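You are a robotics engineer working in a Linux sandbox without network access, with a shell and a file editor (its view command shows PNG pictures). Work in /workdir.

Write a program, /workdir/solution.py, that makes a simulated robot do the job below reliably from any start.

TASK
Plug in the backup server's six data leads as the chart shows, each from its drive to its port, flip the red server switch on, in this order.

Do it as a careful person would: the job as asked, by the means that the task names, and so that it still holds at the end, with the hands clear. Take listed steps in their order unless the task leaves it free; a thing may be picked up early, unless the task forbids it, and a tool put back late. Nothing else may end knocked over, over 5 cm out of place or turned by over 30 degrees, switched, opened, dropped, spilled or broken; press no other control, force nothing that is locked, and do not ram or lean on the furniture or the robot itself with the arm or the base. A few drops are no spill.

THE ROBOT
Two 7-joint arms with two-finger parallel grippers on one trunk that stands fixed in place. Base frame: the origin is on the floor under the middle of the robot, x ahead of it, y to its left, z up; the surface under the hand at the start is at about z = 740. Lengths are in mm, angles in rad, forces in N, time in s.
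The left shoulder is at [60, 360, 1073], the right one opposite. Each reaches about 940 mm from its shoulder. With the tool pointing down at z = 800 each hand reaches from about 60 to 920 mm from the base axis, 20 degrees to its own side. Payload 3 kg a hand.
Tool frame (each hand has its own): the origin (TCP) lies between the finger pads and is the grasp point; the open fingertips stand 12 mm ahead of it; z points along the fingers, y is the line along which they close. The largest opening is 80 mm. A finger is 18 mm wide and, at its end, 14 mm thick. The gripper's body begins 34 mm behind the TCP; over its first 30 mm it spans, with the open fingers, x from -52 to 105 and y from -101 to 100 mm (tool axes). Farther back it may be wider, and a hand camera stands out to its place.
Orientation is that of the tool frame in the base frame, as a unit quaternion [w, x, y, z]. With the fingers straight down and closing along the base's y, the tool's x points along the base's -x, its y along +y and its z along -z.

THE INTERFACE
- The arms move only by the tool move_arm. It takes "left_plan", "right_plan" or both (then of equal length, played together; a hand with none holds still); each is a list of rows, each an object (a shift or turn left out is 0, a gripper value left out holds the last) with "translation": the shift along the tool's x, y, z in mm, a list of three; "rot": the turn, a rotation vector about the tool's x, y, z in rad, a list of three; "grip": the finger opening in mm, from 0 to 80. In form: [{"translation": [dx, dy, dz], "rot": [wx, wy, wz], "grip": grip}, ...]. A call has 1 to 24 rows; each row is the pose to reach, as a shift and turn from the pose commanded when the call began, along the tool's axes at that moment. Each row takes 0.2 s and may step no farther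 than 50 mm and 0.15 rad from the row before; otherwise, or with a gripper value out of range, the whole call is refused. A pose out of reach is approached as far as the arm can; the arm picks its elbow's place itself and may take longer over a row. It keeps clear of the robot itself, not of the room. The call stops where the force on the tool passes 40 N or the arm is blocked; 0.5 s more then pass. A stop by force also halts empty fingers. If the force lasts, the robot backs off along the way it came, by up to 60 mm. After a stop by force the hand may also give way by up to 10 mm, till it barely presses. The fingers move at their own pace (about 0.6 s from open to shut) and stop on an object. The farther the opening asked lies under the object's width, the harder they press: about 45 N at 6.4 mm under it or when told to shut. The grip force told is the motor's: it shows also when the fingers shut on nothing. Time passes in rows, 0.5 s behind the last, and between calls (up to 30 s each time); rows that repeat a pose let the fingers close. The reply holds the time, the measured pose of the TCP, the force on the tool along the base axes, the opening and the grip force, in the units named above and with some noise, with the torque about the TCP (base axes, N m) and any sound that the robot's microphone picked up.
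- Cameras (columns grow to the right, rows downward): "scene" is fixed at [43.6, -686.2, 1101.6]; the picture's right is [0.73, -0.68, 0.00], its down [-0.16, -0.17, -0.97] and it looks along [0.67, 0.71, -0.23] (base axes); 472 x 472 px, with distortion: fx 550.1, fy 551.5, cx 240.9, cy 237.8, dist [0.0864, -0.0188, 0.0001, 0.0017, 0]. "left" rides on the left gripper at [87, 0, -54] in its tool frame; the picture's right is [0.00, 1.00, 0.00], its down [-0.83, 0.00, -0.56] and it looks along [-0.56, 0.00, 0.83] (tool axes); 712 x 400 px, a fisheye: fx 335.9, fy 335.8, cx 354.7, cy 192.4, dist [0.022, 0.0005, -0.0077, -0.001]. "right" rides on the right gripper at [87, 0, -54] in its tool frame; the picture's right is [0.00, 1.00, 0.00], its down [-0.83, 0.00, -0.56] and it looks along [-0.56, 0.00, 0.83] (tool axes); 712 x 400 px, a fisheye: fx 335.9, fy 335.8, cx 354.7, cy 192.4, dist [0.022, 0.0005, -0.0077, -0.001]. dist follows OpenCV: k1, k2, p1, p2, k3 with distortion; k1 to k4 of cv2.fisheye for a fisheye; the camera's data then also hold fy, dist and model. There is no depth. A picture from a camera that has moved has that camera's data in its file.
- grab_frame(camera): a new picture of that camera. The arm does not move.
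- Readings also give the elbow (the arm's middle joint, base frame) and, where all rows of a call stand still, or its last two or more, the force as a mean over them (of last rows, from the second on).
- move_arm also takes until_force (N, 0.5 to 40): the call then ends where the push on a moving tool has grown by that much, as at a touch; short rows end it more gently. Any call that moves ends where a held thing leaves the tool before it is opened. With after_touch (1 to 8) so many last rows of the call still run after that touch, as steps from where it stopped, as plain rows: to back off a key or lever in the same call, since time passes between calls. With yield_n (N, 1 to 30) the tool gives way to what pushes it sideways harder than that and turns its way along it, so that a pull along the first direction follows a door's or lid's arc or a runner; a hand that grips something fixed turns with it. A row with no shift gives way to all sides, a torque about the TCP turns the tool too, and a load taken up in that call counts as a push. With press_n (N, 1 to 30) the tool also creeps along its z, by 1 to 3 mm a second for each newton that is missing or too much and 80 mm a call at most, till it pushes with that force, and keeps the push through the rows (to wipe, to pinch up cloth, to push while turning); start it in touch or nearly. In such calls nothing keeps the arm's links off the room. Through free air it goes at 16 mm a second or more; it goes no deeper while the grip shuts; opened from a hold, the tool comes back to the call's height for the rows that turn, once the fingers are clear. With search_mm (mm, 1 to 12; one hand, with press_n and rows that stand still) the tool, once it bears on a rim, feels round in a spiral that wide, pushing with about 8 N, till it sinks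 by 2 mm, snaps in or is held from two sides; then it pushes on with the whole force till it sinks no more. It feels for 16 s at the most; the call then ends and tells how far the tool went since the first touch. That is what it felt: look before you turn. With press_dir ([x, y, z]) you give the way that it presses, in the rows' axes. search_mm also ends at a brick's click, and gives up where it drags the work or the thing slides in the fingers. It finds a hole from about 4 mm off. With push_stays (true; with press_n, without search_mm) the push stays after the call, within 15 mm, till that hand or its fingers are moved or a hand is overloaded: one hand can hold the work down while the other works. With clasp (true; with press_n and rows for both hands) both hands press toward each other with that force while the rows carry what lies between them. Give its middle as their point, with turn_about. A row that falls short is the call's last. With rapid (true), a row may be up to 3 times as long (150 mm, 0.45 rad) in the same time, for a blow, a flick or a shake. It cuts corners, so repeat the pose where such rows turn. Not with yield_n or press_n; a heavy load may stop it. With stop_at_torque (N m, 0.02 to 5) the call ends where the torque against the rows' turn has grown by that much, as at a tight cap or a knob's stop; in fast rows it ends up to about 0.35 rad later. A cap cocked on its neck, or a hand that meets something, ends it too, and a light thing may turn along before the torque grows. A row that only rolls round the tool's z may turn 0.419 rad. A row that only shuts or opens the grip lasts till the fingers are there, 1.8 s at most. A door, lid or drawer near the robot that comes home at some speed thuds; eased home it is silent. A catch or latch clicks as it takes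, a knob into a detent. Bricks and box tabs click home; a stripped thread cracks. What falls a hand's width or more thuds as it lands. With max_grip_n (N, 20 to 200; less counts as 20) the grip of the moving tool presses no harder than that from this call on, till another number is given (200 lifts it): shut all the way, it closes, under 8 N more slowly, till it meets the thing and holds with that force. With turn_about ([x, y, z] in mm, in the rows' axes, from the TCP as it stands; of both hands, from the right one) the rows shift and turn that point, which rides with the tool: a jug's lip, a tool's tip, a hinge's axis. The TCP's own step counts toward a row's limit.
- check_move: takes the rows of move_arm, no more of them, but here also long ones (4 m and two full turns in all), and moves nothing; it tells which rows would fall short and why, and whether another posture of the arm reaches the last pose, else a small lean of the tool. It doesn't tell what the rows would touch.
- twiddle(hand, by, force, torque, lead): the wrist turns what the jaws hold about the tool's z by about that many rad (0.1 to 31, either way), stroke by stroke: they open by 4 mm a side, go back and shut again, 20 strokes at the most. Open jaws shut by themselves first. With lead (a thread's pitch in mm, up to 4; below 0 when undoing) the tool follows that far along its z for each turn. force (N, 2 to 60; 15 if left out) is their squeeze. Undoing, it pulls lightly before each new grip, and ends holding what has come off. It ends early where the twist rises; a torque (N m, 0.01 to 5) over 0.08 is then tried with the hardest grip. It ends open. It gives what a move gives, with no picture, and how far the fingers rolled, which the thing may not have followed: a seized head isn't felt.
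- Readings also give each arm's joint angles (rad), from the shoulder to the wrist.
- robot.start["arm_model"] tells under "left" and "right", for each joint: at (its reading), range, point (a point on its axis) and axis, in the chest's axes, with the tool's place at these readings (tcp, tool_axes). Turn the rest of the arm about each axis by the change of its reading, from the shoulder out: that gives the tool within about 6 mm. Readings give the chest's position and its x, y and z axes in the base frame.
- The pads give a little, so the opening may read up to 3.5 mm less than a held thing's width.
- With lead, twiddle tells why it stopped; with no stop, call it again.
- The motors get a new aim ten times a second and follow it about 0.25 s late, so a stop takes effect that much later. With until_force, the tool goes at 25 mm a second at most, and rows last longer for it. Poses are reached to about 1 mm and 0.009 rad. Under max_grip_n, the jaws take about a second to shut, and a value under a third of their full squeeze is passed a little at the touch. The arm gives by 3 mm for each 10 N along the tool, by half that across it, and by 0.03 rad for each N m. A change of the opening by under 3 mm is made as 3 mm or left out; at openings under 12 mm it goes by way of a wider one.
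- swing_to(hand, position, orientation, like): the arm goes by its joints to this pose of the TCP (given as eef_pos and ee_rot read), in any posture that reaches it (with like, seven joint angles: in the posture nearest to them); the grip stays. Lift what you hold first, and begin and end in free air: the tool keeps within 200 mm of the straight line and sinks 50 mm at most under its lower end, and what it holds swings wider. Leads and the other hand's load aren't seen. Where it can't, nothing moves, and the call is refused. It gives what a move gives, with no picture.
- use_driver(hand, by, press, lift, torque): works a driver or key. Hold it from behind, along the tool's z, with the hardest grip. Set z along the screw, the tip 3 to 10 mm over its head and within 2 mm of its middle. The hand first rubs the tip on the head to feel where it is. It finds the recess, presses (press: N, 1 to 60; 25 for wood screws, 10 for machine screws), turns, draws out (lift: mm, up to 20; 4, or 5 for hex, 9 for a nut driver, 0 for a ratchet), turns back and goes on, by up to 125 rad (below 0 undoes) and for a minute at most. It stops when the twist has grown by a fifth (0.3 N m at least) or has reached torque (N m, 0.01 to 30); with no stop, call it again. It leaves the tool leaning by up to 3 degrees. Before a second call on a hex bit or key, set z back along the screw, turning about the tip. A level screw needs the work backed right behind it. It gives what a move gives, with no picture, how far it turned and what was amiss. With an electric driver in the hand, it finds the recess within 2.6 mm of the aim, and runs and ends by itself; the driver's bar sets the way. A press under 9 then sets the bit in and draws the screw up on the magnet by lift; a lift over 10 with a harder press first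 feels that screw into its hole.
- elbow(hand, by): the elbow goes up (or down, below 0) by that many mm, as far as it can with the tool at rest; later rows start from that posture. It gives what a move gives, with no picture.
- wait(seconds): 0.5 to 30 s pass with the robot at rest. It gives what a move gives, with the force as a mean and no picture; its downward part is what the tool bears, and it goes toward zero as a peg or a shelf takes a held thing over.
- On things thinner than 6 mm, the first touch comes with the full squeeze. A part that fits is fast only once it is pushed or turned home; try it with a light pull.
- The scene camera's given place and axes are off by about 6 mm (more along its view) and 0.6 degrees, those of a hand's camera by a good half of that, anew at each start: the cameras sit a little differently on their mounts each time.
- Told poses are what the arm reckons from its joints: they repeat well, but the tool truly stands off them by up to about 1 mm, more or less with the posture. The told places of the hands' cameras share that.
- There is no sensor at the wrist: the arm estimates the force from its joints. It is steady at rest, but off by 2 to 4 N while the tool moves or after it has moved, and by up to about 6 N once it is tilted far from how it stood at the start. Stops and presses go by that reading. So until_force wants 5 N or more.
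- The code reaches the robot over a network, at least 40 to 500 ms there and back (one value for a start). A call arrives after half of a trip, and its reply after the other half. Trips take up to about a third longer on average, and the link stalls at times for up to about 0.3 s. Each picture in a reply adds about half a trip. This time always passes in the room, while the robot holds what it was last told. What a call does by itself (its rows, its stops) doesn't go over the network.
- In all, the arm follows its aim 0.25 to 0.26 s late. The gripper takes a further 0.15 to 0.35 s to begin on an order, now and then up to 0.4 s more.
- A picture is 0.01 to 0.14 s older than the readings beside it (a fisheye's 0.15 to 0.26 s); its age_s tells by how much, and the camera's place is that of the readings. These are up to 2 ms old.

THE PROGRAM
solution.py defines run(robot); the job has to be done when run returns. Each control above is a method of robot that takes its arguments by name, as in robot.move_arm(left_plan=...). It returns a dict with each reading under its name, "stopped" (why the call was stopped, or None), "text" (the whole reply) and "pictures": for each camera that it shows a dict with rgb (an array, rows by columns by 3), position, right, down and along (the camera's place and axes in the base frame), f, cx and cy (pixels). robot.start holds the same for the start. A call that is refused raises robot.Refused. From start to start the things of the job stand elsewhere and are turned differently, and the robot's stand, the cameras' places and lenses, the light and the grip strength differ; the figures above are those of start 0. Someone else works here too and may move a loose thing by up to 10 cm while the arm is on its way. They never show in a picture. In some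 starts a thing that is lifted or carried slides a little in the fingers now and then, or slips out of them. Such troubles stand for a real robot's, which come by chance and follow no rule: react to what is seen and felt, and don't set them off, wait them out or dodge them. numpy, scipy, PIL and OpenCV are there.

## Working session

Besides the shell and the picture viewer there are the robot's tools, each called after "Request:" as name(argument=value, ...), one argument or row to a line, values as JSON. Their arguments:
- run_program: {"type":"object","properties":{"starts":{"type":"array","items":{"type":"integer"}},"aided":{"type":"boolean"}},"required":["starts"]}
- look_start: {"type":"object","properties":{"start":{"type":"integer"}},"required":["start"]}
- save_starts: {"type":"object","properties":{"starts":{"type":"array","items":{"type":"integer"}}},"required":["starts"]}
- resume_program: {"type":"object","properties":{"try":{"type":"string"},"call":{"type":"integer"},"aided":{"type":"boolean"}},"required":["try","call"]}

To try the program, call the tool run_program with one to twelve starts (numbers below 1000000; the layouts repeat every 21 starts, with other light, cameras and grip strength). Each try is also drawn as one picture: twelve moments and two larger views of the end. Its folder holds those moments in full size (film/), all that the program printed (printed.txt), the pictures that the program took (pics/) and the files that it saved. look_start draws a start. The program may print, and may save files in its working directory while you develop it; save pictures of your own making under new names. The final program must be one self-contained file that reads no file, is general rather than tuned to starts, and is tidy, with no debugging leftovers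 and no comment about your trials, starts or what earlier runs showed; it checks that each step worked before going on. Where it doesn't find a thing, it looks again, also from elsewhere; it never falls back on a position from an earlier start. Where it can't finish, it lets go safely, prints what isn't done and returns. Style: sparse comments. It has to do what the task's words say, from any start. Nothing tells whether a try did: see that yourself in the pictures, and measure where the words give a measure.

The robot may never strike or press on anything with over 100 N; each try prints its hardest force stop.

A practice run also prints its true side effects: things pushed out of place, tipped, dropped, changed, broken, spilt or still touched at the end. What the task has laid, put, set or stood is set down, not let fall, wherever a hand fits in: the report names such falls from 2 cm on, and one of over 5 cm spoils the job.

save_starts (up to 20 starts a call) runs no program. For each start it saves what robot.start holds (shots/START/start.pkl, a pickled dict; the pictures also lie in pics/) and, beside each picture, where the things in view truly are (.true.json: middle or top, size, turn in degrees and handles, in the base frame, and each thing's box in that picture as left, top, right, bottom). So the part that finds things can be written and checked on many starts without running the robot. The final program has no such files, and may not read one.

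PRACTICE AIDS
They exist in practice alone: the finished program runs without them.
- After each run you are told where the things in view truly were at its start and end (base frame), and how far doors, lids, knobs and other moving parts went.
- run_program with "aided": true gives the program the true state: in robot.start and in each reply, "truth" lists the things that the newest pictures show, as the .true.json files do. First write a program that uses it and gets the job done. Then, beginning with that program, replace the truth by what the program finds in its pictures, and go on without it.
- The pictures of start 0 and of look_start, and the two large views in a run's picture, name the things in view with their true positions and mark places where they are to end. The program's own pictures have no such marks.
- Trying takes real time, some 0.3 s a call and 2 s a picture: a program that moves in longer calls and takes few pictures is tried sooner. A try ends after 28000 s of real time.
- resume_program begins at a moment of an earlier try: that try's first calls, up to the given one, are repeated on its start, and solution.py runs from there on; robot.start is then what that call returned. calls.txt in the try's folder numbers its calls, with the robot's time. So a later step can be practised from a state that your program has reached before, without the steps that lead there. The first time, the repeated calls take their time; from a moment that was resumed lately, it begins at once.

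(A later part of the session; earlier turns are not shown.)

```bash
cd /workdir; cat src/c_plug.py; cat dev/rec.py dev/full.py dev/build.sh dev/ctx.sh dev/kin.py dev/lib.py
```

```text
# A plug's own axes: from the middle of its body along its width, its thickness, and toward its tip.
SIGNS = np.array([[a, b, c] for a in (-1, 1) for b in (-1, 1) for c in (-1, 1)])
BODY = np.vstack([SIGNS * half for half in ([8.4, 4.7, 10.7], [7.2, 5.95, 10.7], [7.2, 4.7, 11.9])])
BLADE = np.vstack([SIGNS * [6, 2.25, 3.5] + 15.5 * Z, SIGNS[1::2] * [5.1, 1.3, 20.9]])
TAIL = ((-14, 3.3), (-17, 2.8), (-22, 2.0), (-26, 2.0))
TIP, SEAT = 21.0, 8.0


def silhouette(view, corners):
    """Points along a convex part's outline in a picture, with the outward normals there."""
    uv = view.project(corners).astype(np.float32)
    ring = cv2.convexHull(uv, returnPoints=False)[:, 0]
    points, normals = [], []
    for a, b in zip(ring, np.roll(ring, -1)):
        count = int(np.linalg.norm(corners[b] - corners[a]) / 2)
        points += [corners[a] + (k + 0.5) / count * (corners[b] - corners[a]) for k in range(count)]
        normals += [(uv[b] - uv[a])[::-1] * [1, -1]] * count
    return np.array(points), unit(normals)


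def plug_outline(view, plug, blade=False):
    """The outline of a plug's body and tail, and of its blade if asked."""
    across = unit(np.cross(plug.R[:, 2], plug.origin - view.pos))
    sideways = unit(view.project(plug.origin + across) - view.project(plug.origin))
    tail = np.array([plug(along * Z) + sign * radius * across for along, radius in TAIL for sign in (1, -1)])
    root = np.array([plug(along * Z) + sign * 4.5 * across for along in (-12, -30) for sign in (1, -1)])
    parts = [(*silhouette(view, plug(BODY)), (root, plug(BLADE))), (tail, np.array([sideways, -sideways] * len(TAIL)), (plug(BODY),))]
    if blade:
        parts.append((*silhouette(view, plug(BLADE)), (plug(BODY),)))
    shown = [~np.any([within(view.project(other), view.project(points) + 1.5 * normals) for other in others], 0)
             for points, normals, others in parts]
    return [np.vstack([part[k][keep] for part, keep in zip(parts, shown)]) for k in (0, 1)]


def within(corners, uv):
    """Which pixels lie in the corners' convex hull."""
    hull = cv2.convexHull(corners.astype(np.float32))[:, 0]
    normals = (np.roll(hull, -1, 0) - hull)[:, ::-1] * [1, -1]
    return (((uv[:, None] - hull) * normals).sum(-1) <= 0).all(1)


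def plug_edges(view, image, plug, reach, keep=None):
    """The outline's points, where their edges lie in the image, the normals and the edges' strengths."""
    points, normals = plug_outline(view, plug, image.ndim == 3)
    if keep:
        shown = keep(points)
        points, normals = points[shown], normals[shown]
    uv = view.project(points)
    steps = np.arange(-reach - 1.5, reach + 1.51, 0.5)
    cut = sample(image, uv[:, None] + steps[:, None] * normals[:, None])
    drop = (cut[:, :-6] + cut[:, 1:-5] + cut[:, 2:-4] - cut[:, 4:-2] - cut[:, 5:-1] - cut[:, 6:]) / 3
    if drop.ndim == 3:
        drop = np.linalg.norm(drop, axis=2)
    steps = steps[3:-3]
    best = (drop * (1 - 0.3 * (steps / reach) ** 2)).argmax(1)
    near = np.maximum(drop, 0) ** 2 * (abs(steps - steps[best][:, None]) <= 1) + 1e-12
    offset = (near * steps).sum(1) / near.sum(1)
    return points, uv + offset[:, None] * normals, normals, drop[range(len(best)), best] * view.inside(uv)


def fit_plug(sights, start, spread, reaches=(7, 5, 4, 3, 2, 2), keep=None):
    """Fit a plug to (view, image) pairs; also tells, for each, the share of the outline that is seen there."""
    basis, x = np.kron(np.eye(2), start.R), np.zeros(6)
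    for reach in reaches:
        plug = start.nudged(*(basis @ x).reshape(2, 3))
        slopes, misfits, shares = [], [], []
        for view, image in sights:
            points, uv, normals, strength = plug_edges(view, image, plug, reach, keep)
            misfit, J, _ = edge_terms(view, plug, points, uv, normals)
            slopes.append(J[strength > 0.25] @ basis)
            misfits.append(misfit[strength > 0.25])
            shares.append(np.mean(np.clip(2 * strength, 0, 1) / (1 + (misfit / 1.2) ** 4)))
        x = x + solve(np.vstack(slopes), np.concatenate(misfits), x, np.array(spread), reach / 3)
    return start.nudged(*(basis @ x).reshape(2, 3)), np.array(shares)


def contrast(view):
    """The picture scaled so that any plain edge counts as one."""
    return cv2.GaussianBlur(np.sqrt(view.rgb.astype(np.float32)), (0, 0), 0.7) / 2


def table_map(view, colour):
    """How much each pixel looks like a lead of this colour lying on the table."""
    if colour != "white":
        return hue_map(view.rgb, colour)
    rgb = cv2.GaussianBlur(view.rgb, (0, 0), 0.7)
    rise = np.log((rgb.min(2) + 8.0) / (cv2.medianBlur(rgb.min(2), 81) + 8.0)).astype(np.float32)
    top = np.maximum(cv2.dilate(rise, np.ones((5, 5))), 0.2)
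    return np.clip(2 * rise / top - 0.4, 0, 1) * (rgb.min(2) > 0.7 * rgb.max(2))


def edge_map(view, colour):
    """Planes in which a plug's outline shows against any background."""
    return contrast(view) if colour == "white" else np.dstack([contrast(view), 0.7 * hue_map(view.rgb, colour)])


def slide_plug(view, image, plug, shifts, keep=None):
    """The plug moved by that of the shifts which lays its outline best on the edges."""
    points, normals = plug_outline(view, plug, True)
    shown = keep(points) if keep else slice(None)
    uv, normals = view.project(points[shown] + shifts[:, None]), normals[shown]
    strength = np.linalg.norm(sample(image, uv - normals) - sample(image, uv + normals), axis=-1)
    return plug.nudged(shifts[np.sqrt(np.minimum(strength, 1.5)).mean(1).argmax()], 0 * Z)


def lattice(*axes):
    return np.stack(np.meshgrid(*axes), -1).reshape(-1, len(axes))


def change_map(view, empty):
    """How much each pixel differs from a picture of the same place without the plug."""
    pixels = np.stack(np.meshgrid(*map(np.arange, view.rgb.shape[1::-1])), -1)
    uv = empty.project(view.pos + 500 * view.rays(pixels)).astype(np.float32)
    now, then = (cv2.GaussianBlur(v.rgb.astype(np.float32), (0, 0), 0.8) + 5 for v in (view, empty))
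    then = cv2.remap(then, uv[..., 0], uv[..., 1], cv2.INTER_LINEAR, borderMode=cv2.BORDER_REPLICATE)
    then *= np.median(now / then, (0, 1))
    box = np.ones((3, 3))
    sure = np.maximum(now - cv2.dilate(then, box), cv2.erode(then, box) - now).max(2)
    change = np.linalg.norm(now - then, axis=2)
    level = np.maximum(cv2.dilate(change, np.ones((4, 4))), 14)
    return np.clip(2 * change / level - 0.5, 0, 1) * np.clip(cv2.dilate(cv2.blur(sure, (3, 3)), box) / 4 - 1, 0, 1)


def lying_plugs(view, colour, allowed):
    """The plugs of a colour on the table, best first, as (share of the outline seen, frame)."""
    image = table_map(view, colour)
    corner, size, pitch = np.array([1000.0, 760.0, TABLE + 10]), (760, 370), 2.0
    flat = view.flat(corner, -pitch * Y, -pitch * X, size, image)
    cols, rows = np.meshgrid(np.arange(-21, 22), np.arange(-21, 22))
    turns = np.arange(0, 360, 15) * DEG
    scores = []
    for yaw in turns:
        a, w, _ = np.moveaxis(np.stack([-pitch * rows, -pitch * cols, 0 * rows], -1) @ turn(Z * yaw), -1, 0)
        body = (abs(a) < 10.5) & (abs(w) < 7)
        ring = (abs(w) > 13) & (abs(w) < 19) & (abs(a) < 20) | (a > 27) & (a < 34) & (abs(w) < 14)
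        tail = (a < -15) & (a > -34) & (abs(w) < 2.5)
        bank = (a < -20) & (a > -34) & (abs(w) > 7) & (abs(w) < 13)
        fat, thin = (cv2.filter2D(flat, -1, (on / on.sum() - off / off.sum()).astype(np.float32))
                     for on, off in ((body, ring), (tail, bank)))
        scores.append(np.maximum(fat, 0) * np.clip(thin + 0.3, 0, 1))
    cols, rows = np.meshgrid(*map(np.arange, size))
    places = corner - pitch * (rows[..., None] * X + cols[..., None] * Y)
    score, found = np.max(scores, 0) * allowed(places), []
    for _ in range(5):
        at = np.unravel_index(score.argmax(), score.shape)
        if score[at] < 0.2:
            break
        axis = turn(Z * turns[np.argmax([s[at] for s in scores])]) @ X
        start = Frame(places[at] - 4 * Z, np.array([np.cross(Z, axis), Z, axis]).T)
        scale = view.f[0] / np.linalg.norm(start.origin - view.pos)
        reaches = [max(2, round(mm * scale)) for mm in (5, 4, 3, 2, 1)]
        plug, shares = fit_plug([(view, image)], start, [5, 0.7, 5, 0.03, 0.3, 0.03], reaches)
        found.append((np.sqrt(score[at] * shares[0]), plug))
        score[np.linalg.norm(places - places[at], axis=2) < 20] = 0
    return sorted(found, key=lambda f: -f[0])


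def hanging_plug(masks, edges, near, span):
    """The plug that hangs about there, and the shares of its outline seen in each picture."""
    places = near + lattice(*[np.arange(-s, s + 1, 3.0) for s in span])
    cords, vote = [], 0
    for view, image in masks:
        scale = view.f[0] / np.linalg.norm(near - view.pos)
        small, wide, large = (cv2.blur(image, (int(a * scale), int(b * scale))) for a, b in ((13, 22), (40, 22), (30, 60)))
        cords.append(cv2.GaussianBlur(image, (0, 0), 1.5 * scale) - cv2.GaussianBlur(image, (0, 0), 6 * scale))
        vote = vote + sample(small - 0.6 * wide - 0.6 * large, view.project(places))
    axes = unit(lattice(*[np.arange(-1.2, 1.21, 0.08)] * 2, [-1]))
    starts = []
    for _ in range(6):
        at = vote.argmax()
        tails = places[at] - axes[:, None] * np.array([20, 27, 34])[:, None]
        cord = sum(sample(c, view.project(tails)).mean(1) for (view, _), c in zip(masks, cords))
        starts.append((vote[at] + 1.5 * cord.max(), places[at], axes[cord.argmax()]))
        vote[np.linalg.norm(places - places[at], axis=1) < 15] = -np.inf
    spread, fits = [10, 10, 10, 0.3, 0.3, 0.5], []
    for _, place, axis in sorted(starts, key=lambda s: -s[0])[:2]:
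        width = unit(np.cross(Y, axis))
        R = np.array([width, np.cross(axis, width), axis]).T
        for twist in np.arange(0, 180, 22.5) * DEG:
            rough, _ = fit_plug(masks, Frame(place, R @ turn(Z * twist)), spread[:5] + [0.05], (7, 5, 4))
            fits.append(fit_plug(edges, rough, spread, (4, 3, 2, 2)))
    return fit_plug(edges, max(fits, key=lambda f: f[1].sum())[0], spread, (3, 2, 2, 2))


import pickle as _pk, time as _time, traceback as _tb
np.set_printoptions(precision=1,suppress=True,linewidth=200)
TRUST=[False]; _n=[0]; TAG=['']; TRUTH=[None]; COL=['']; LAST=[None]
_log=open('log.txt','w',buffering=1)
def note(*a): _log.write('   # '+' '.join(map(str,a))+'\n')
def _look(self,hand):
    r=self.robot.grab_frame(camera=hand); p=dict(r['pictures'][hand]); v=View(p,hand).correct(self.error[hand])
    p['rgb']=cv2.imencode('.png',v.rgb)[1]; _n[0]+=1; TRUTH[0]=v.truth=r.get('truth'); v.name=f'{_n[0]:03d}{hand[0]}_{COL[0][:1]}{TAG[0]}'
    L=LAST[0]; held={h:(f.origin,f.R) for h,f in L.held.items()} if L else {}
    _pk.dump(dict(pic=p,hand=hand,error=self.error[hand],truth=v.truth,poses={h:self.pose(h) for h in HANDS},widths={h:self.width(h) for h in HANDS},time=self.read['time'],colour=COL[0],held=held,spot=L.spot if L else None,wide={h:e.wide for h,e in L.ends.items()} if L else None),open(v.name+'.pk','wb'))
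    return v
Arms.look=_look
def things(name): return [t for t in TRUTH[0] or [] if t['name']==name]
def versus(plug):
    ts=things(COL[0]+' plug')
    if not ts: return 'no truth'
    c=plug(0.5*Z); t=min(ts,key=lambda t:np.linalg.norm(t['centre']-c)); w=plug.R[:,0]
    return f"d{(c-t['centre']).round(1)} yaw{wrap(np.arctan2(w[1],w[0])-t['yaw']*DEG,np.pi)/DEG:.0f} tilt{np.arccos(np.clip(-plug.R[2,2],-1,1))/DEG:.0f}/{t['tilt']}"
_call=Arms.call; _calls=[0]
def _logged(self,name,**a):
    try: return _call(self,name,**a)
    finally:
        r=self.read; hs=[h for h in HANDS if h+'_plan' in a or a.get('hand')==h]
        extra=[l for l in r['text'].split('\n') if not l.startswith(('left_','right_','chest','time','left joints','right joints'))]
        for h in hs or ['']:
            if h:
                p,R=self.pose(h)
                _log.write(f"{r['time']:6.1f} {COL[0][:1]}{TAG[0]} {name[:4]} {h[0]} p{p.round().astype(int)} hd{heading_of(R)/DEG:.0f} ln{np.arccos(np.clip(-R[2,2],-1,1))/DEG:.0f} w{self.width(h)} F{np.round(r[h+'_wrist_force']).astype(int)} el{np.round(r[h+'_elbow']).astype(int)} q{np.round(r[h+'_joint angles'],1)} {' | '.join(extra)}\n")
            else: _log.write(f"{r['time']:6.1f} {TAG[0]} {name} {' | '.join(extra)}\n")
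Arms.call=_logged
def _tagged(cls,name):
    f=getattr(cls,name)
    def g(self,*a,**k):
        old=TAG[0]; TAG[0]=name
        if cls is Lead: COL[0]=self.colour; LAST[0]=self
        if name=='connect': note('LEAD',self.colour)
        try:
            r=f(self,*a,**k)
            if name=='hanging': note('HANG',_n[0],(r[0].origin-self.spot).round(),versus(r[0]))
            if name=='inspect':
                h=a[0]; off=self.ends[h].grip.inner(self.held[h]); note('HELD',_n[0],h,'off',off.origin.round(1),'lean',round(np.arctan2(self.held[h].R[0,2],self.held[h].R[2,2])/DEG),'w',self.arms.width(h),self.ready(h),versus(self.arms.tool_of(r).carry(self.held[h])))
            if name=='twist_for': note('TWIST',round(r/DEG))
            if name=='between_fingers': note('AROUND',_n[0],'moved',(grip_axes(self.arms.aim[a[0]][1],self.ends[a[0]].grip)@(r.origin-a[1].origin)).round(1),versus(r))
            if name=='press': note('PRESS',a[0],[round(x/DEG) for x in a[1:]],r,'depth',round(self.depth(a[0]),1))
            if name=='on_table': note('TABLE',_n[0],[(round(float(s),2),p.origin[:2].round().tolist(),versus(p)) for s,p in r[:3]])
            if name=='shown': note('SHOWN',self.colour,a[0].socket,r); r=r or TRUST[0]
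            if name=='survey':
                _pk.dump(dict(server=(self.server.origin,self.server.R),chart=(self.chart.origin,self.chart.R),error=self.arms.error,mount=self.arms.mount,rows=r),open('state.pk','wb'))
            return r
        except Setback as e:
            if not hasattr(e,'seen'): e.seen=1; note('SETBACK',name,e)
            raise
        finally: TAG[0]=old
    setattr(cls,name,g)
for _name in [n for n in 'on_table search pick hoist hanging twist_for between_fingers catch inspect let_hang to_drive to_port press insert leave withdraw unplug shown set_down connect'.split() if hasattr(Lead,n)]: _tagged(Lead,_name)
for _name in [n for n in 'survey switch_on overview'.split() if hasattr(Room,n)]: _tagged(Room,_name)
_fit=fit_plug; SH=[None]
_hp=hanging_plug
def hanging_plug(*a):
    r=_hp(*a); note('shares',r[1].round(2).tolist(),versus(r[0])); return r
_reach=Arms.reaches
def _reaches(self,hand,*poses):
    r=_reach(self,hand,*poses)
    if not r: note('REACH',r,hand,poses[-1][0].round(),self.robot.check_move(**{hand+'_plan':self.rows(hand,poses)})['text'][:400].replace('\n',' | '))
    _calls[0]+=1
    return r
Arms.reaches=_reaches
def restore(robot,run,shot=None,row=None):
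    """dev: rebuild the state of an earlier try"""
    d=_pk.load(open(f'/workdir/runs/{run}/state.pk','rb'))
    arms=Arms.__new__(Arms); arms.robot=robot; arms.read=robot.start; arms.aim={h:arms.pose(h) for h in HANDS}; arms.error=d['error']; arms.mount=d['mount']; arms.sounds=[]
    arms.gripped={h:arms.width(h) for h in HANDS if 1<arms.width(h)<19}
    room=Room.__new__(Room); room.arms=arms; room.server=Frame(*d['server']); room.chart=Frame(*d['chart']); room.rows=d['rows']
    _pk.dump(d,open('state.pk','wb'))
    if shot is None: return room,None
    import glob; s=_pk.load(open(glob.glob(f'/workdir/runs/{run}/{shot:03d}*.pk')[0],'rb'))
    lead=Lead(room,*[r for r in d['rows'] if r[0]==s['colour']][0]); lead.held={h:Frame(*f) for h,f in s['held'].items()}; LAST[0]=lead; COL[0]=lead.colour
    return room,lead
_run=run
def run(robot):
    TRUST[0]=True
    try: _run(robot)
    except Exception: print(_tb.format_exc()[-900:])
#!/bin/bash
cd /workdir; cat src/*.py dev/rec.py "$@" > solution.py; python3 -m py_compile solution.py
#!/bin/bash
# ctx.sh run_start pattern before [nth] : log lines before the nth match
n=$(grep -nE "$2" /workdir/runs/$1/log.txt | sed -n "${4:-1}p" | cut -d: -f1)
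sed -n "$((n-$3>0?n-$3:1)),$((n+${A:-0}))p" /workdir/runs/$1/log.txt | sed -E 's/stops so far.*//; s/; the commanded pose.*//; s/\(the readings are from after the stop\)//; s/ out of reach, approached as far as the arm can//' | { if [ -z "$Q" ]; then sed -E 's/ el\[[^]]*\] q\[[^]]*\]//'; else cat; fi; } | cut -c1-${W:-230}
import sys; sys.path.insert(0,'/workdir/dev')
from base import *
class Kin:
    def __init__(s,m,chest):
        s.q0=np.array(m['at']); s.rng=np.array(m['range']); s.pt=np.array(m['point'])+chest; s.ax=unit(np.array(m['axis']))
        s.tcp=np.array(m['tcp'])+chest; s.R=np.array(m['tool_axes']).T
    def fk(s,q):
        R=np.eye(3); t=np.zeros(3); P=[];A=[]
        Rs=Rot.from_rotvec(s.ax*(q-s.q0)[:,None]).as_matrix()
        for i in range(7):
            P.append(R@s.pt[i]+t); A.append(R@s.ax[i]); t=t+R@(s.pt[i]-Rs[i]@s.pt[i]); R=R@Rs[i]
        return R@s.tcp+t,R@s.R,np.array(P),np.array(A)
    def ik(s,p,R,q,n=80):
        q=np.array(q,float)
        for i in range(n):
            p1,R1,P,A=s.fk(q); e=np.r_[p-p1,300*Rot.from_matrix(R@R1.T).as_rotvec()]
            if np.linalg.norm(e)<0.3: break
            J=np.vstack([np.cross(A,p1-P).T,300*A.T]); e2=e*min(1,80/np.linalg.norm(e))
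            dq=J.T@np.linalg.solve(J@J.T+200*np.eye(6),e2)
            q=np.clip(q+dq,s.rng[:,0]+.03,s.rng[:,1]-.03)
        return q,np.linalg.norm(e)
    def path(s,q,p,R):
        p0,R0,_,_=s.fk(q); w=Rot.from_matrix(R0.T@R).as_rotvec()
        for f in np.linspace(0.1,1,10): q,e=s.ik(p0+(p-p0)*f,R0@rv(w*f),q,12 if f<1 else 80)
        return q,e
if __name__=='__main__':
    st=pickle.load(open('shots/0/start.pkl','rb'))
    K={h:Kin(st['arm_model'][h],np.array(st['chest position'])) for h in('left','right')}
    th=np.radians(48)
    def lean(side): # hand leans toward horizontal 'side', camera below
        return frame(-np.sin(th)*side+[0,0,-np.cos(th)],side)
    np.set_printoptions(precision=2,suppress=True,linewidth=150)
    for x,y,yaw in [(638,38,0),(488,62,4),(512,-8,-4),(658,-84,-14),(670,-108,10),(598,-120,-2),(690,60,10),(690,-130,-10)]:
        Rs=Rz(np.radians(yaw)); o=np.array([x,y,0.]); print(x,y,yaw)
        for d,pt in ((1,1),(2,3),(3,0),(4,5),(5,2),(6,4)):
            D,P=('left','right') if d<=3 else ('right','left'); sg=1 if d<=3 else -1
            p=o+Rs@[138,140-40*d,890]; q,e=K[D].path(K[D].q0,p,lean(Rs[:,1]*sg))
            p=o+Rs@[0,100-40*pt,800]; q2,e2=K[P].path(K[P].q0,p,lean(-Rs[:,0]))
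            print('  ',d,D,round(e),q,'|',round(e2),q2)
import glob,pickle,time,sys,os
exec(''.join(open(f).read() for f in sorted(glob.glob('/workdir/src/*.py'))))
np.set_printoptions(precision=2,suppress=True,linewidth=170)
def old(f,h=None): return View(pickle.load(open(f,'rb'))['pic'],h)

def load(f):
    d=pickle.load(open(f,'rb')); p=d['pic']; p['rgb']=cv2.imdecode(p['rgb'],1); v=View(p,d['hand']).correct(d['error']); v.d=d; v.truth=d['truth']; v.name=f; return v
def state(run):
    d=pickle.load(open(run+'/state.pk','rb')); return Frame(*d['server']),Frame(*d['chart']),d
def montage(ims,cols,out='v/a.png'):
    h=max(i.shape[0] for i in ims); w=max(i.shape[1] for i in ims)
    ims=[np.pad(i,((0,h-i.shape[0]),(0,w-i.shape[1]),(0,0))) for i in ims]
    while len(ims)%cols: ims.append(np.zeros_like(ims[0]))
    cv2.imwrite(out,np.vstack([np.hstack(ims[i:i+cols]) for i in range(0,len(ims),cols)])[...,::-1])
def shown(v,s=1):
    im=cv2.resize(np.ascontiguousarray(v.rgb[::-1,::-1]),None,fx=s,fy=s,interpolation=cv2.INTER_AREA); cv2.putText(im,v.name.split('/')[-1][:-3],(5,16),0,0.5,(255,255,0),1); return im
def draw(v,plug,half=60,s=3,img=None,col=(255,0,255)):
    c=v.project(plug.origin); x0,y0=np.clip((c-half).astype(int),0,np.array(v.rgb.shape[1::-1])-2*half)
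    src=v.rgb if img is None else np.repeat((img*255).astype(np.uint8)[...,None],3,2)
    im=cv2.resize(src[y0:y0+2*half,x0:x0+2*half],None,fx=s,fy=s,interpolation=cv2.INTER_CUBIC)
    for p in v.project(plug_outline(v,plug,True)[0]): cv2.circle(im,tuple((((p-[x0,y0])+.5)*s-.5).round().astype(int).tolist()),1,col,-1)
    return np.ascontiguousarray(im[::-1,::-1])
def versus(plug,truth,colour):
    ts=[t for t in truth or [] if t['name']==colour+' plug']
    if not ts: return 'no truth'
    c=plug(0.5*Z); t=min(ts,key=lambda t:np.linalg.norm(t['centre']-c)); w=plug.R[:,0]
    return f"d{(c-t['centre']).round(1)} yaw{wrap(np.arctan2(w[1],w[0])-t['yaw']*DEG,np.pi)/DEG:.0f} tilt{np.arccos(-plug.R[2,2])/DEG:.0f}/{t['tilt']}"
```

```bash
cd /workdir; sed -n 1,60p src/b_server.py; nproc; ls runs | tail -20; ls runs/026_start12 | head -30; for s in 1 2 6 9 10 12; do echo == $s; wc -l runs/026_start$s/log.txt; grep -c SETBACK runs/026_start$s/log.txt; done
```

```text
# The server's own axes: from the middle of the port row back to the drives, to the left, and up.
ROW = 100.0 - 40.0 * np.arange(6)
PORTS = [np.array([0.0, v, 779.7]) for v in ROW]
DRIVES = [np.array([137.9, v, 858.0]) for v in ROW]
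ROCKER = np.array([-73.5, -124.8, 783.4])
LAMP = np.array([-83.1, -97.4, 774.0])
PORT_LABELS = [(np.array([-29.0, v, 767.7]), 12.3 * X, 11.3 * Y) for v in ROW]
TOP_LABELS = [(np.array([107.4, v, 856.7]), 13.1 * X, 10.8 * Y) for v in ROW]
FRONT_LABELS = [(np.array([94.5, v, 834.4]), 13.3 * Z, 10.4 * Y) for v in ROW]
RIMS = [(slot, 6.9 * X, 3.1 * Y) for slot in PORTS + DRIVES]
SERVER_BOXES = [((-60, -150, 740), (178, 150, 770)), ((-98, -146, 740), (-52, -84, 786)),
                ((-14, -112, 740), (14, 112, 781)), ((80, -122, 740), (176, 122, 822)),
                ((93, -111, 740), (165, 111, 858))]
CHART_LEAN = 22 * DEG
CHART_ROWS = 37.0 * np.arange(5, -1, -1)


def outlines(rectangles, count=4):
    """Points along the rectangles' sides, each with the way inward, the way along and the face's normal."""
    rows = []
    for middle, a, b in rectangles:
        for side, along in ((a, b), (-a, b), (b, a), (-b, a)):
            rows += [(middle + side + s * along, unit(-side), unit(along), unit(np.cross(a, b)))
                     for s in np.linspace(-0.7, 0.7, count)]
    return np.array(rows).transpose(1, 0, 2)


def whiteness(view):
    return cv2.GaussianBlur(np.sqrt(view.rgb.min(2).astype(np.float32)), (0, 0), 0.6)


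def find_edges(view, image, frame, model, reach, ridge=False):
    """Where a model's outlines truly run in the picture: points, pixels and the normals there."""
    points, (inward, along, face) = frame(model[0]), model[1:] @ frame.R.T
    uv = view.project(points)
    tangent = unit(view.project(points + 0.5 * along) - uv)
    normal = tangent[:, ::-1] * [-1, 1]
    normal *= np.sign(((view.project(points + 0.5 * inward) - uv) * normal).sum(1, keepdims=True))
    steps = np.arange(-reach - 1.5, reach + 1.51, 0.25)
    line = uv[:, None] + steps[:, None] * normal[:, None]
    cut = np.mean([sample(image, line + k * tangent[:, None]) for k in (-1, 0, 1)], 0)
    answer = 1.5 * (2 * cut[:, 6:-6] - cut[:, 12:] - cut[:, :-12]) if ridge else cut[:, 10:-2] - cut[:, 2:-10]
    best = answer.argmax(1)
    good = (answer.max(1) > 1.5) & (best > 0) & (best < answer.shape[1] - 1) & view.inside(uv, reach + 3)
    good &= (unit(view.pos - points) * face).sum(1) > 0.3
    return points[good], (uv + steps[6:-6][best][:, None] * normal)[good], normal[good]


def edge_terms(view, frame, points, uv, normal):
    """The edges' misfits, with their slopes for a nudge of the frame and of the camera."""
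    misfit = ((view.project(points) - uv) * normal).sum(1)
    g = np.einsum("nij,nj->ni", view.slope(points), normal)
    by_frame = np.c_[g, np.cross(points - frame.origin, g)]
    by_camera = -np.c_[g @ view.R, np.cross(points - view.pos, g) @ view.R]
    return misfit, by_frame, by_camera


LABEL_EDGES = outlines(PORT_LABELS + TOP_LABELS + FRONT_LABELS)
RIM_EDGES = outlines(RIMS)

2
018_start5
018_start9
019_start1
020_start12
020_start5
021_start0
021_start17
022_start17
023_start0
023_start17
024_start0
024_start17
024_start8
025_start0
026_start1
026_start10
026_start12
026_start2
026_start6
026_start9
001l_survey.pk
002r_survey.pk
003l_survey.pk
004l_survey.pk
005l_survey.pk
006l_survey.pk
007l_survey.pk
008r_survey.pk
009r_survey.pk
010r_survey.pk
011r_survey.pk
012r_survey.pk
013l_gsearch.pk
014r_gsearch.pk
015l_gpick.pk
016r_ghanging.pk
017r_ghanging.pk
018r_ghanging.pk
019r_ghanging.pk
020r_ghanging.pk
021r_ghanging.pk
022r_gcatch.pk
023r_gbetween_fingers.pk
024r_ginspect.pk
025l_ghanging.pk
026l_ghanging.pk
027l_ghanging.pk
028l_ghanging.pk
029l_ghanging.pk
030l_ghanging.pk
== 1
1208 runs/026_start1/log.txt
24
== 2
1398 runs/026_start2/log.txt
27
== 6
979 runs/026_start6/log.txt
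11
== 9
1762 runs/026_start9/log.txt
74
== 10
5923 runs/026_start10/log.txt
93
== 12
1851 runs/026_start12/log.txt
72
```

```bash
cd /workdir; for s in 6 12; do echo == $s; grep -nE "LEAD|SETBACK" runs/026_start$s/log.txt | cut -c1-170 | head -40; done
```

```text
== 6
15:   # LEAD green
110:   # LEAD yellow
213:   # SETBACK insert the yellow plug did not go in
347:   # SETBACK insert the yellow plug did not go in
466:   # LEAD red
563:   # LEAD blue
640:   # SETBACK to_port a move ended early: stopped in row 13 (left hand): the force on the tool passed its limit at 49 N (the readings are from after the stop) (hand on
646:   # SETBACK to_port a move ended early: stopped in row 3 (right hand): the force on the tool passed its limit at 45 N (the readings are from after the stop) (hand on
652:   # SETBACK to_port a move ended early: stopped in row 3 (left hand): the force on the tool passed its limit at 40 N (the readings are from after the stop) (hand on 
658:   # SETBACK to_port a move ended early: stopped in row 3 (left hand): the force on the tool passed its limit at 40 N (the readings are from after the stop) (hand on 
673:   # SETBACK leave a move ended early: stopped in row 7 (right hand): the force on the tool passed its limit at 40 N (the readings are from after the stop) (hand on t
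678:   # LEAD white
791:   # LEAD purple
889:   # SETBACK to_port a move ended early: out of reach
893:   # SETBACK to_port a move ended early: stopped in row 4 (left hand): the force on the tool passed its limit at 40 N (the readings are from after the stop) (hand on 
899:   # SETBACK to_port a move ended early: stopped in row 5 (left hand): the force on the tool passed its limit at 40 N (the readings are from after the stop) (hand on 
950:   # SETBACK leave a move ended early: stopped in row 7 (left hand): the force on the tool passed its limit at 40 N (the readings are from after the stop) (hand on th
== 12
15:   # LEAD green
114:   # LEAD yellow
212:   # LEAD red
299:   # LEAD blue
422:   # SETBACK insert the blue plug did not go in
468:   # SETBACK leave a move ended early: stopped in row 4 (right hand): the force on the tool passed its limit at 42 N (the readings are from after the stop); the comma
586:   # SETBACK insert the blue plug did not go in
595:   # SETBACK unplug the seated blue plug was not taken
603:   # SETBACK unplug the seated blue plug was not taken
611:   # SETBACK unplug the seated blue plug was not taken
619:   # SETBACK unplug the seated blue plug was not taken
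627:   # SETBACK unplug the seated blue plug was not taken
635:   # LEAD white
718:   # SETBACK insert a move ended early: stopped in row 5 (right hand): the force on the tool passed its limit at 42 N (the readings are from after the stop); the comm
727:   # SETBACK insert a move ended early: stopped in row 3 (right hand): the force on the tool passed its limit at 40 N (the readings are from after the stop); the comm
748:   # SETBACK insert a move ended early: stopped in row 5 (right hand): the force on the tool passed its limit at 42 N (the readings are from after the stop); the comm
775:   # SETBACK insert a move ended early: stopped in row 3 (right hand): the force on the tool passed its limit at 44 N (the readings are from after the stop); the comm
802:   # SETBACK insert a move ended early: stopped in row 4 (right hand): the force on the tool passed its limit at 49 N (the readings are from after the stop); the comm
829:   # SETBACK insert a move ended early: stopped in row 4 (right hand): the force on the tool passed its limit at 47 N (the readings are from after the stop); the comm
850:   # SETBACK insert a move ended early: stopped in row 4 (right hand): the force on the tool passed its limit at 41 N (the readings are from after the stop); the comm
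877:   # SETBACK insert a move ended early: stopped in row 4 (right hand): the force on the tool passed its limit at 48 N (the readings are from after the stop); the comm
888:   # LEAD purple
897:   # SETBACK pick a move ended early: stopped in row 2 (right hand): the force on the tool passed its limit at 46 N (the readings are from after the stop); the comman
912:   # SETBACK pick the purple plug was not taken
925:   # SETBACK pick a move ended early: stopped in row 2 (right hand): the force on the tool passed its limit at 40 N (the readings are from after the stop); the comman
938:   # SETBACK pick a move ended early: stopped in row 2 (right hand): the force on the tool passed its limit at 52 N (the readings are from after the stop); the comman
951:   # SETBACK pick a move ended early: stopped in row 2 (right hand): the force on the tool passed its limit at 51 N (the readings are from after the stop); the comman
964:   # SETBACK pick a move ended early: stopped in row 2 (right hand): the force on the tool passed its limit at 58 N (the readings are from after the stop); the comman
977:   # SETBACK pick a move ended early: stopped in row 2 (right hand): the force on the tool passed its limit at 54 N (the readings are from after the stop); the comman
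990:   # SETBACK pick a move ended early: stopped in row 2 (right hand): the force on the tool passed its limit at 55 N (the readings are from after the stop); the comman
1010:   # LEAD blue
1015:   # SETBACK unplug the seated blue plug was not taken
1024:   # SETBACK unplug the seated blue plug was not taken
1033:   # SETBACK unplug the seated blue plug was not taken
1042:   # SETBACK unplug the seated blue plug was not taken
1051:   # SETBACK unplug the seated blue plug was not taken
1060:   # SETBACK unplug the seated blue plug was not taken
1069:   # SETBACK unplug the seated blue plug was not taken
1078:   # SETBACK unplug the seated blue plug was not taken
1083:   # LEAD white
```

```bash
cd /workdir; sed -n 190,214p runs/026_start6/log.txt | sed -E 's/stops so far.*//; s/; the commanded pose.*//; s/ q\[[^]]*\]//' | cut -c1-200; grep -nE "PRESS|HELD" runs/026_start6/log.txt | sed -n 1,70p | cut -c1-150
```

```text
 281.1 yto_drive move l p[ 400  110 1090] hd-90 ln25 w16.2 F[-2  0 -2] el[   9  436 1387] 
 281.1 yto_drive move r p[ 400 -111 1090] hd90 ln25 w11.2 F[ 1  1 -1] el[ -55 -301 1373] 
 284.1 yto_drive move l p[ 694  -32 1017] hd-90 ln20 w16.2 F[-2  0  1] el[ 260  217 1288] 
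 284.1 yto_drive move r p[ 649 -244 1040] hd90 ln0 w11.2 F[2 1 2] el[ 204 -366 1366] 
 286.7 yto_drive move l p[694 -32 907] hd-84 ln50 w16.2 F[ 0  0 -1] el[ 294  240 1266] 
   # HELD 68 left off [-0.2  1.2  0.4] lean 50 w 16.2 True d[-0.5 -1.4 -0.1] yaw0 tilt0/1
 288.4 yinsert move l p[694 -32 890] hd-84 ln50 w16.2 F[ 0 -1 -1] el[ 299  237 1259] 
 290.4 ypress move l p[694 -31 877] hd-84 ln50 w16.2 F[-6  2 17] el[ 304  238 1252] heard: snap
   # PRESS left [] True depth 9.8
 291.4 yinsert move l p[694 -31 877] hd-84 ln50 w16.2 F[ 7 -4  2] el[ 303  238 1253] 
 293.3 yleave move l p[694 -31 877] hd-84 ln50 w30.2 F[-1  1  0] el[ 304  238 1253] 
 294.5 yleave move l p[687   4 904] hd-84 ln50 w30.2 F[-1  0 -2] el[ 290  256 1280] 
 296.1 yleave move l p[ 685   35 1038] hd-83 ln15 w30.2 F[-1 -1 -2] el[ 238  244 1321] 
 298.6 yleave swin l p[ 470  350 1070] hd-0 ln8 w30.2 F[ 0 -1 -1] el[  35  359 1399] 
 304.9 yto_port move r p[ 487 -140  877] hd6 ln47 w11.2 F[-2  1  2] el[ -62  -66 1146] 
 307.1 yto_port move r p[ 556 -133  827] hd6 ln47 w11.2 F[0 1 2] el[   7  -38 1090] 
   # HELD 69 right off [-5.5 -1.3 -1.2] lean 47 w 11.2 True d[-2.4  1.3 -0.9] yaw0 tilt0/1
 308.8 yinsert move r p[ 556 -132  809] hd6 ln47 w11.2 F[-1  0  1] el[   9  -37 1077] 
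 310.8 ypress move r p[ 555 -132  807] hd6 ln48 w11.2 F[-2  3 26] el[   6  -38 1070] 
   # PRESS right [] False depth -0.4
 311.8 yinsert move r p[ 555 -130  808] hd6 ln47 w11.2 F[-2  1  1] el[   9  -38 1077] 
 313.4 yinsert move r p[ 556 -132  828] hd6 ln47 w11.2 F[-3  0  0] el[   7  -38 1091] 
   # HELD 70 right off [-6.2 -1.2 -1.6] lean 48 w 11.2 False d[-1.4  1.4  0. ] yaw0 tilt1/2
   # SETBACK insert the yellow plug did not go in
 314.7 ywithdraw move l p[ 475  350 1110] hd-0 ln8 w30.2 F[ 0 -2  0] el[  31  359 1398] 
50:   # HELD 25 right off [-2.3 -1.2  0.2] lean 47 w 11.2 True d[ 2.4 -4.9 -1. ] yaw-0 tilt1/2
77:   # HELD 34 left off [-0.3 -0.1  0.4] lean 50 w 16.2 True d[-1.6 -1.2  0.3] yaw-1 tilt12/13
84:   # HELD 35 left off [-0.2 -0.   0.5] lean 50 w 16.2 True d[-0.7 -0.8 -0. ] yaw-1 tilt0/0
87:   # PRESS left [] True depth 9.7
95:   # HELD 36 right off [-2.8 -1.2  0.4] lean 47 w 11.2 True d[-4.7  1.2 -0.7] yaw-1 tilt0/1
98:   # PRESS right [] False depth -0.6
101:   # HELD 37 right off [-3.2 -1.2  0.5] lean 47 w 11.2 True d[-4.   0.5 -1. ] yaw1 tilt0/0
104:   # PRESS right [] True depth 8.0
143:   # HELD 50 left off [-0.4 -1.1  0.4] lean 50 w 17.8 False d[-2.3 -2.4 -0.5] yaw-11 tilt4/3
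157:   # HELD 56 left off [-0.2  1.2  0.2] lean 50 w 16.2 True d[-1.  -1.  -0.5] yaw1 tilt2/2
188:   # HELD 67 right off [-5.1 -1.3 -1.1] lean 47 w 11.2 True d[ 1.1 -2.3 -0.5] yaw1 tilt12/13
195:   # HELD 68 left off [-0.2  1.2  0.4] lean 50 w 16.2 True d[-0.5 -1.4 -0.1] yaw0 tilt0/1
198:   # PRESS left [] True depth 9.8
206:   # HELD 69 right off [-5.5 -1.3 -1.2] lean 47 w 11.2 True d[-2.4  1.3 -0.9] yaw0 tilt0/1
209:   # PRESS right [] False depth -0.4
212:   # HELD 70 right off [-6.2 -1.2 -1.6] lean 48 w 11.2 False d[-1.4  1.4  0. ] yaw0 tilt1/2
248:   # HELD 79 left off [-0.  -0.6 -0.4] lean 50 w 16.9 True d[-1.8 -1.4  0.3] yaw-0 tilt28/30
275:   # HELD 88 right off [-1.4 -1.2  0.2] lean 48 w 11.2 True d[ 1.9 -2.3 -2. ] yaw-2 tilt34/36
282:   # HELD 89 left off [-0.1 -0.6 -0.2] lean 50 w 16.9 True d[-0.1 -2.  -0.1] yaw0 tilt0/2
285:   # PRESS left [] True depth 9.8
293:   # HELD 90 right off [-2.  -1.2 -0.2] lean 49 w 11.2 True d[-1.2  1.  -0.2] yaw-0 tilt1/2
296:   # PRESS right [] False depth -1.0
299:   # HELD 91 right off [-1.7 -1.2  0. ] lean 48 w 11.2 True d[-1.7  1.  -0.6] yaw0 tilt1/3
302:   # PRESS right [] False depth -0.6
305:   # HELD 92 right off [-1.9 -1.2 -0.2] lean 49 w 11.2 True d[-1.   0.8 -0.5] yaw0 tilt0/3
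308:   # PRESS right [] False depth -0.8
311:   # HELD 93 right off [-2.  -1.2 -0.2] lean 49 w 11.2 True d[-1.8  1.1 -0.2] yaw0 tilt0/3
314:   # PRESS right [] False depth -1.6
317:   # HELD 94 right off [-1.6 -1.2 -0. ] lean 48 w 11.2 True d[-1.2  1.  -0.2] yaw0 tilt0/3
320:   # PRESS right [] False depth -0.6
323:   # HELD 95 right off [-1.6 -1.2 -0. ] lean 48 w 11.2 True d[-1.9  0.9 -1.1] yaw0 tilt0/3
326:   # PRESS right [] False depth -0.3
329:   # HELD 96 right off [-1.8 -1.2 -0.3] lean 48 w 11.2 True d[-1.1  1.2  0.1] yaw0 tilt1/2
332:   # PRESS right [] False depth -1.5
335:   # HELD 97 right off [-1.5 -1.3 -0.3] lean 48 w 11.2 True d[-1.7  0.5 -0.9] yaw0 tilt0/3
338:   # PRESS right [] False depth -1.4
341:   # HELD 98 right off [-1.3 -1.3 -0.3] lean 48 w 11.2 True d[-2.2  0.9 -0.8] yaw-0 tilt0/3
344:   # PRESS right [] False depth -1.1
382:   # HELD 107 left off [-0.2 -0.1 -0.3] lean 50 w 16.2 True d[-1.5 -1.2  0.8] yaw0 tilt34/32
409:   # HELD 116 right off [ 2.7 -1.2 -0.9] lean 47 w 12.1 True d[ 2.6 -4.5 -2.5] yaw0 tilt36/37
416:   # HELD 117 left off [-0.2 -0.1 -0.5] lean 50 w 16.2 True d[-0.2 -1.2  0.3] yaw-1 tilt0/2
419:   # PRESS left [] True depth 9.2
427:   # HELD 118 right off [2.1 0.9 3.8] lean 48 w 12.1 True d[-3.6  2.9 -5.3] yaw1 tilt1/1
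430:   # PRESS right [] False depth 3.2
432:   # PRESS right [-5] False depth 3.3
434:   # PRESS right [10] False depth 3.6
436:   # PRESS right [-15] False depth 3.8
438:   # PRESS right [20] False depth 4.1
441:   # HELD 119 right off [ 2.1 -1.1 -1.8] lean 47 w 12.1 True d[-4.   0.6 -1. ] yaw0 tilt1/6
444:   # PRESS right [] False depth 0.4
447:   # HELD 120 right off [ 2.9 -1.2 -2.2] lean 47 w 12.1 True d[-4.7  1.1 -0.8] yaw1 tilt1/6
450:   # PRESS right [] False depth -0.6
453:   # HELD 121 right off [3.2 0.2 6.1] lean 46 w 12.1 True d[-5.6  2.  -8.9] yaw-0 tilt1/5
456:   # PRESS right [] False depth 12.3
458:   # PRESS right [-5] False depth 14.2
460:   # PRESS right [10] True depth 16.5
501:   # HELD 135 right off [-3.9 -1.3 -0.5] lean 48 w 11.2 True d[ 0.8 -2.6 -1.3] yaw0 tilt2/2
528:   # HELD 144 left off [-0.1  0.2  0.6] lean 50 w 16.6 True d[-0.9 -0.1 -0.6] yaw-3 tilt12/13
535:   # HELD 145 left off [-0.1  0.4  0.8] lean 50 w 16.4 True d[-1.  -0.  -0.6] yaw-2 tilt0/1
538:   # PRESS left [] False depth 7.9
540:   # PRESS left [-5] True depth 9.8
548:   # HELD 146 right off [-4.4 -1.3 -1. ] lean 48 w 11.2 True d[-1.8  0.8  0.1] yaw1 tilt1/1
551:   # PRESS right [] False depth -1.0
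554:   # HELD 147 right off [-5.1 -1.3 -0.8] lean 49 w 11.2 True d[-1.2  0.9 -0.2] yaw0 tilt0/2
557:   # PRESS right [] True depth 7.4
595:   # HELD 159 left off [-0.4 -0.2  0.3] lean 48 w 12.1 True d[-1.  -0.8 -0.1] yaw0 tilt2/3
623:   # HELD 168 right off [-1.3  1.8 -1.6] lean 50 w 16.4 True d[ 0.8 -2.  -1. ] yaw2 tilt13/15
630:   # HELD 169 right off [-1.3  2.6 -1.7] lean 50 w 16.2 True d[ 0.  -1.4 -1.1] yaw2 tilt0/1
633:   # PRESS right [] True depth 8.3
665:   # HELD 170 left off [-0.5 -0.2  0.4] lean 48 w 12.1 True d[ 0.7 -0.4 -0.1] yaw0 tilt1/1
```

```bash
cd /workdir; Q=1 W=260 dev/ctx.sh 026_start6 "SETBACK to_port" 14 1;  Q=1 W=260 dev/ctx.sh 026_start6 "SETBACK to_port" 8 5
```

```text
 893.7 bto_drive move r p[ 401 -110 1090] hd90 ln25 w16.2 F[ 0 -2 -2] el[ -77 -186 1313] q[ 2.5  0.9 -2.2  2.5  1.1  1.4 -1.8] 
 896.5 bto_drive move l p[ 614   74 1040] hd-90 ln0 w12.1 F[-2  1 -3] el[ 197  278 1358] q[ 0.6  0.3 -0.2  1.8  0.   1.1 -1.1] 
 896.5 bto_drive move r p[ 703 -124 1015] hd90 ln20 w16.2 F[-1  1 -1] el[ 230 -174 1280] q[ 1.1  0.8 -1.1  1.6  1.1  1.3 -1.8] 
 899.1 bto_drive move r p[ 703 -124  904] hd96 ln50 w16.2 F[-2 -1  0] el[ 294 -207 1242] q[ 0.8  0.8 -0.8  1.6  1.5  1.5 -2.3] 
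   # HELD 169 right off [-1.3  2.6 -1.7] lean 50 w 16.2 True d[ 0.  -1.4 -1.1] yaw2 tilt0/1
 900.8 binsert move r p[ 703 -125  887] hd96 ln50 w16.2 F[ 0 -1  0] el[ 299 -206 1234] q[ 0.8  0.9 -0.8  1.6  1.5  1.4 -2.3] 
 902.7 bpress move r p[ 703 -124  876] hd97 ln51 w16.2 F[-6  2 20] el[ 304 -208 1228] q[ 0.8  0.9 -0.8  1.6  1.5  1.4 -2.3] heard: snap
   # PRESS right [] True depth 8.3
 903.7 binsert move r p[ 703 -123  876] hd97 ln50 w16.2 F[5 2 1] el[ 302 -207 1230] q[ 0.8  0.9 -0.8  1.6  1.5  1.4 -2.3] 
 905.7 bleave move r p[ 703 -123  877] hd97 ln50 w30.2 F[-1  2 -1] el[ 302 -207 1230] q[ 0.8  0.9 -0.8  1.6  1.5  1.4 -2.3] 
 907.1 bleave move r p[ 705 -157  904] hd96 ln50 w30.2 F[ 0  0 -3] el[ 301 -223 1245] q[ 0.7  0.8 -0.8  1.7  1.5  1.5 -2.3] 
 908.7 bleave move r p[ 709 -188 1038] hd96 ln15 w30.2 F[-1 -1  0] el[ 242 -191 1285] q[ 1.1  0.7 -1.2  1.6  1.   1.4 -1.9] 
 912.1 bleave swin r p[ 470 -351 1070] hd-0 ln8 w30.2 F[ 1  1 -1] el[  35 -360 1399] q[ 0.  -0.3  0.   2.4  0.   1.2  0. ] 
 915.2 bto_port move l p[ 518 -175 1020] hd-7 ln11 w12.1 F[-3  0 -3] el[ 179  192 1327] q[ 1.   0.4 -0.2  1.7  0.   0.9  0.7] left hand: row 13 (row 13: the arm would meet the other arm; short by 25.0 mm and 0.14 rad) | 
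   # SETBACK to_port a move ended early: stopped in row 13 (left hand): the force on the tool passed its limit at 49 N  (hand on the other arm)
1258.6 ppress move r p[ 712 -202  876] hd96 ln50 w16.2 F[-6 -2 23] el[ 326 -348 1262] q[ 0.   0.7  0.   1.6  1.   1.1 -2.2] heard: snap | 
   # PRESS right [] True depth 9.4
1259.5 pinsert move r p[ 712 -202  877] hd96 ln49 w16.2 F[10  1 -4] el[ 324 -347 1265] q[ 0.   0.7  0.   1.7  1.   1.1 -2.3] 
1261.5 pleave move r p[ 712 -202  877] hd96 ln49 w30.2 F[ 0 -4 -1] el[ 324 -347 1264] q[ 0.   0.7  0.   1.7  1.   1.1 -2.2] 
1262.9 pleave move r p[ 713 -237  907] hd96 ln49 w30.2 F[ 0 -1 -2] el[ 315 -360 1277] q[ 0.   0.6 -0.   1.7  1.   1.2 -2.2] 
1264.5 pleave move r p[ 717 -268 1041] hd96 ln15 w30.2 F[0 0 1] el[ 254 -330 1334] q[ 0.2  0.4 -0.2  1.6  0.4  1.2 -1.8] 
1267.7 pleave swin r p[ 470 -350 1070] hd-0 ln8 w30.2 F[ 0 -1  0] el[  35 -360 1399] q[ 0.  -0.3  0.   2.4  0.   1.2  0. ] 
1271.1 pto_port move l p[ 498 -169 1016] hd6 ln13 w11.2 F[-6 36  2] el[ 153  189 1335] q[ 1.2  0.4 -0.4  1.8  0.   0.8  1. ] left hand: row 14 (row 14: the arm would meet the other arm; short by 23.0 mm and 0.105 rad) | 
   # SETBACK to_port a move ended early: out of reach
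```

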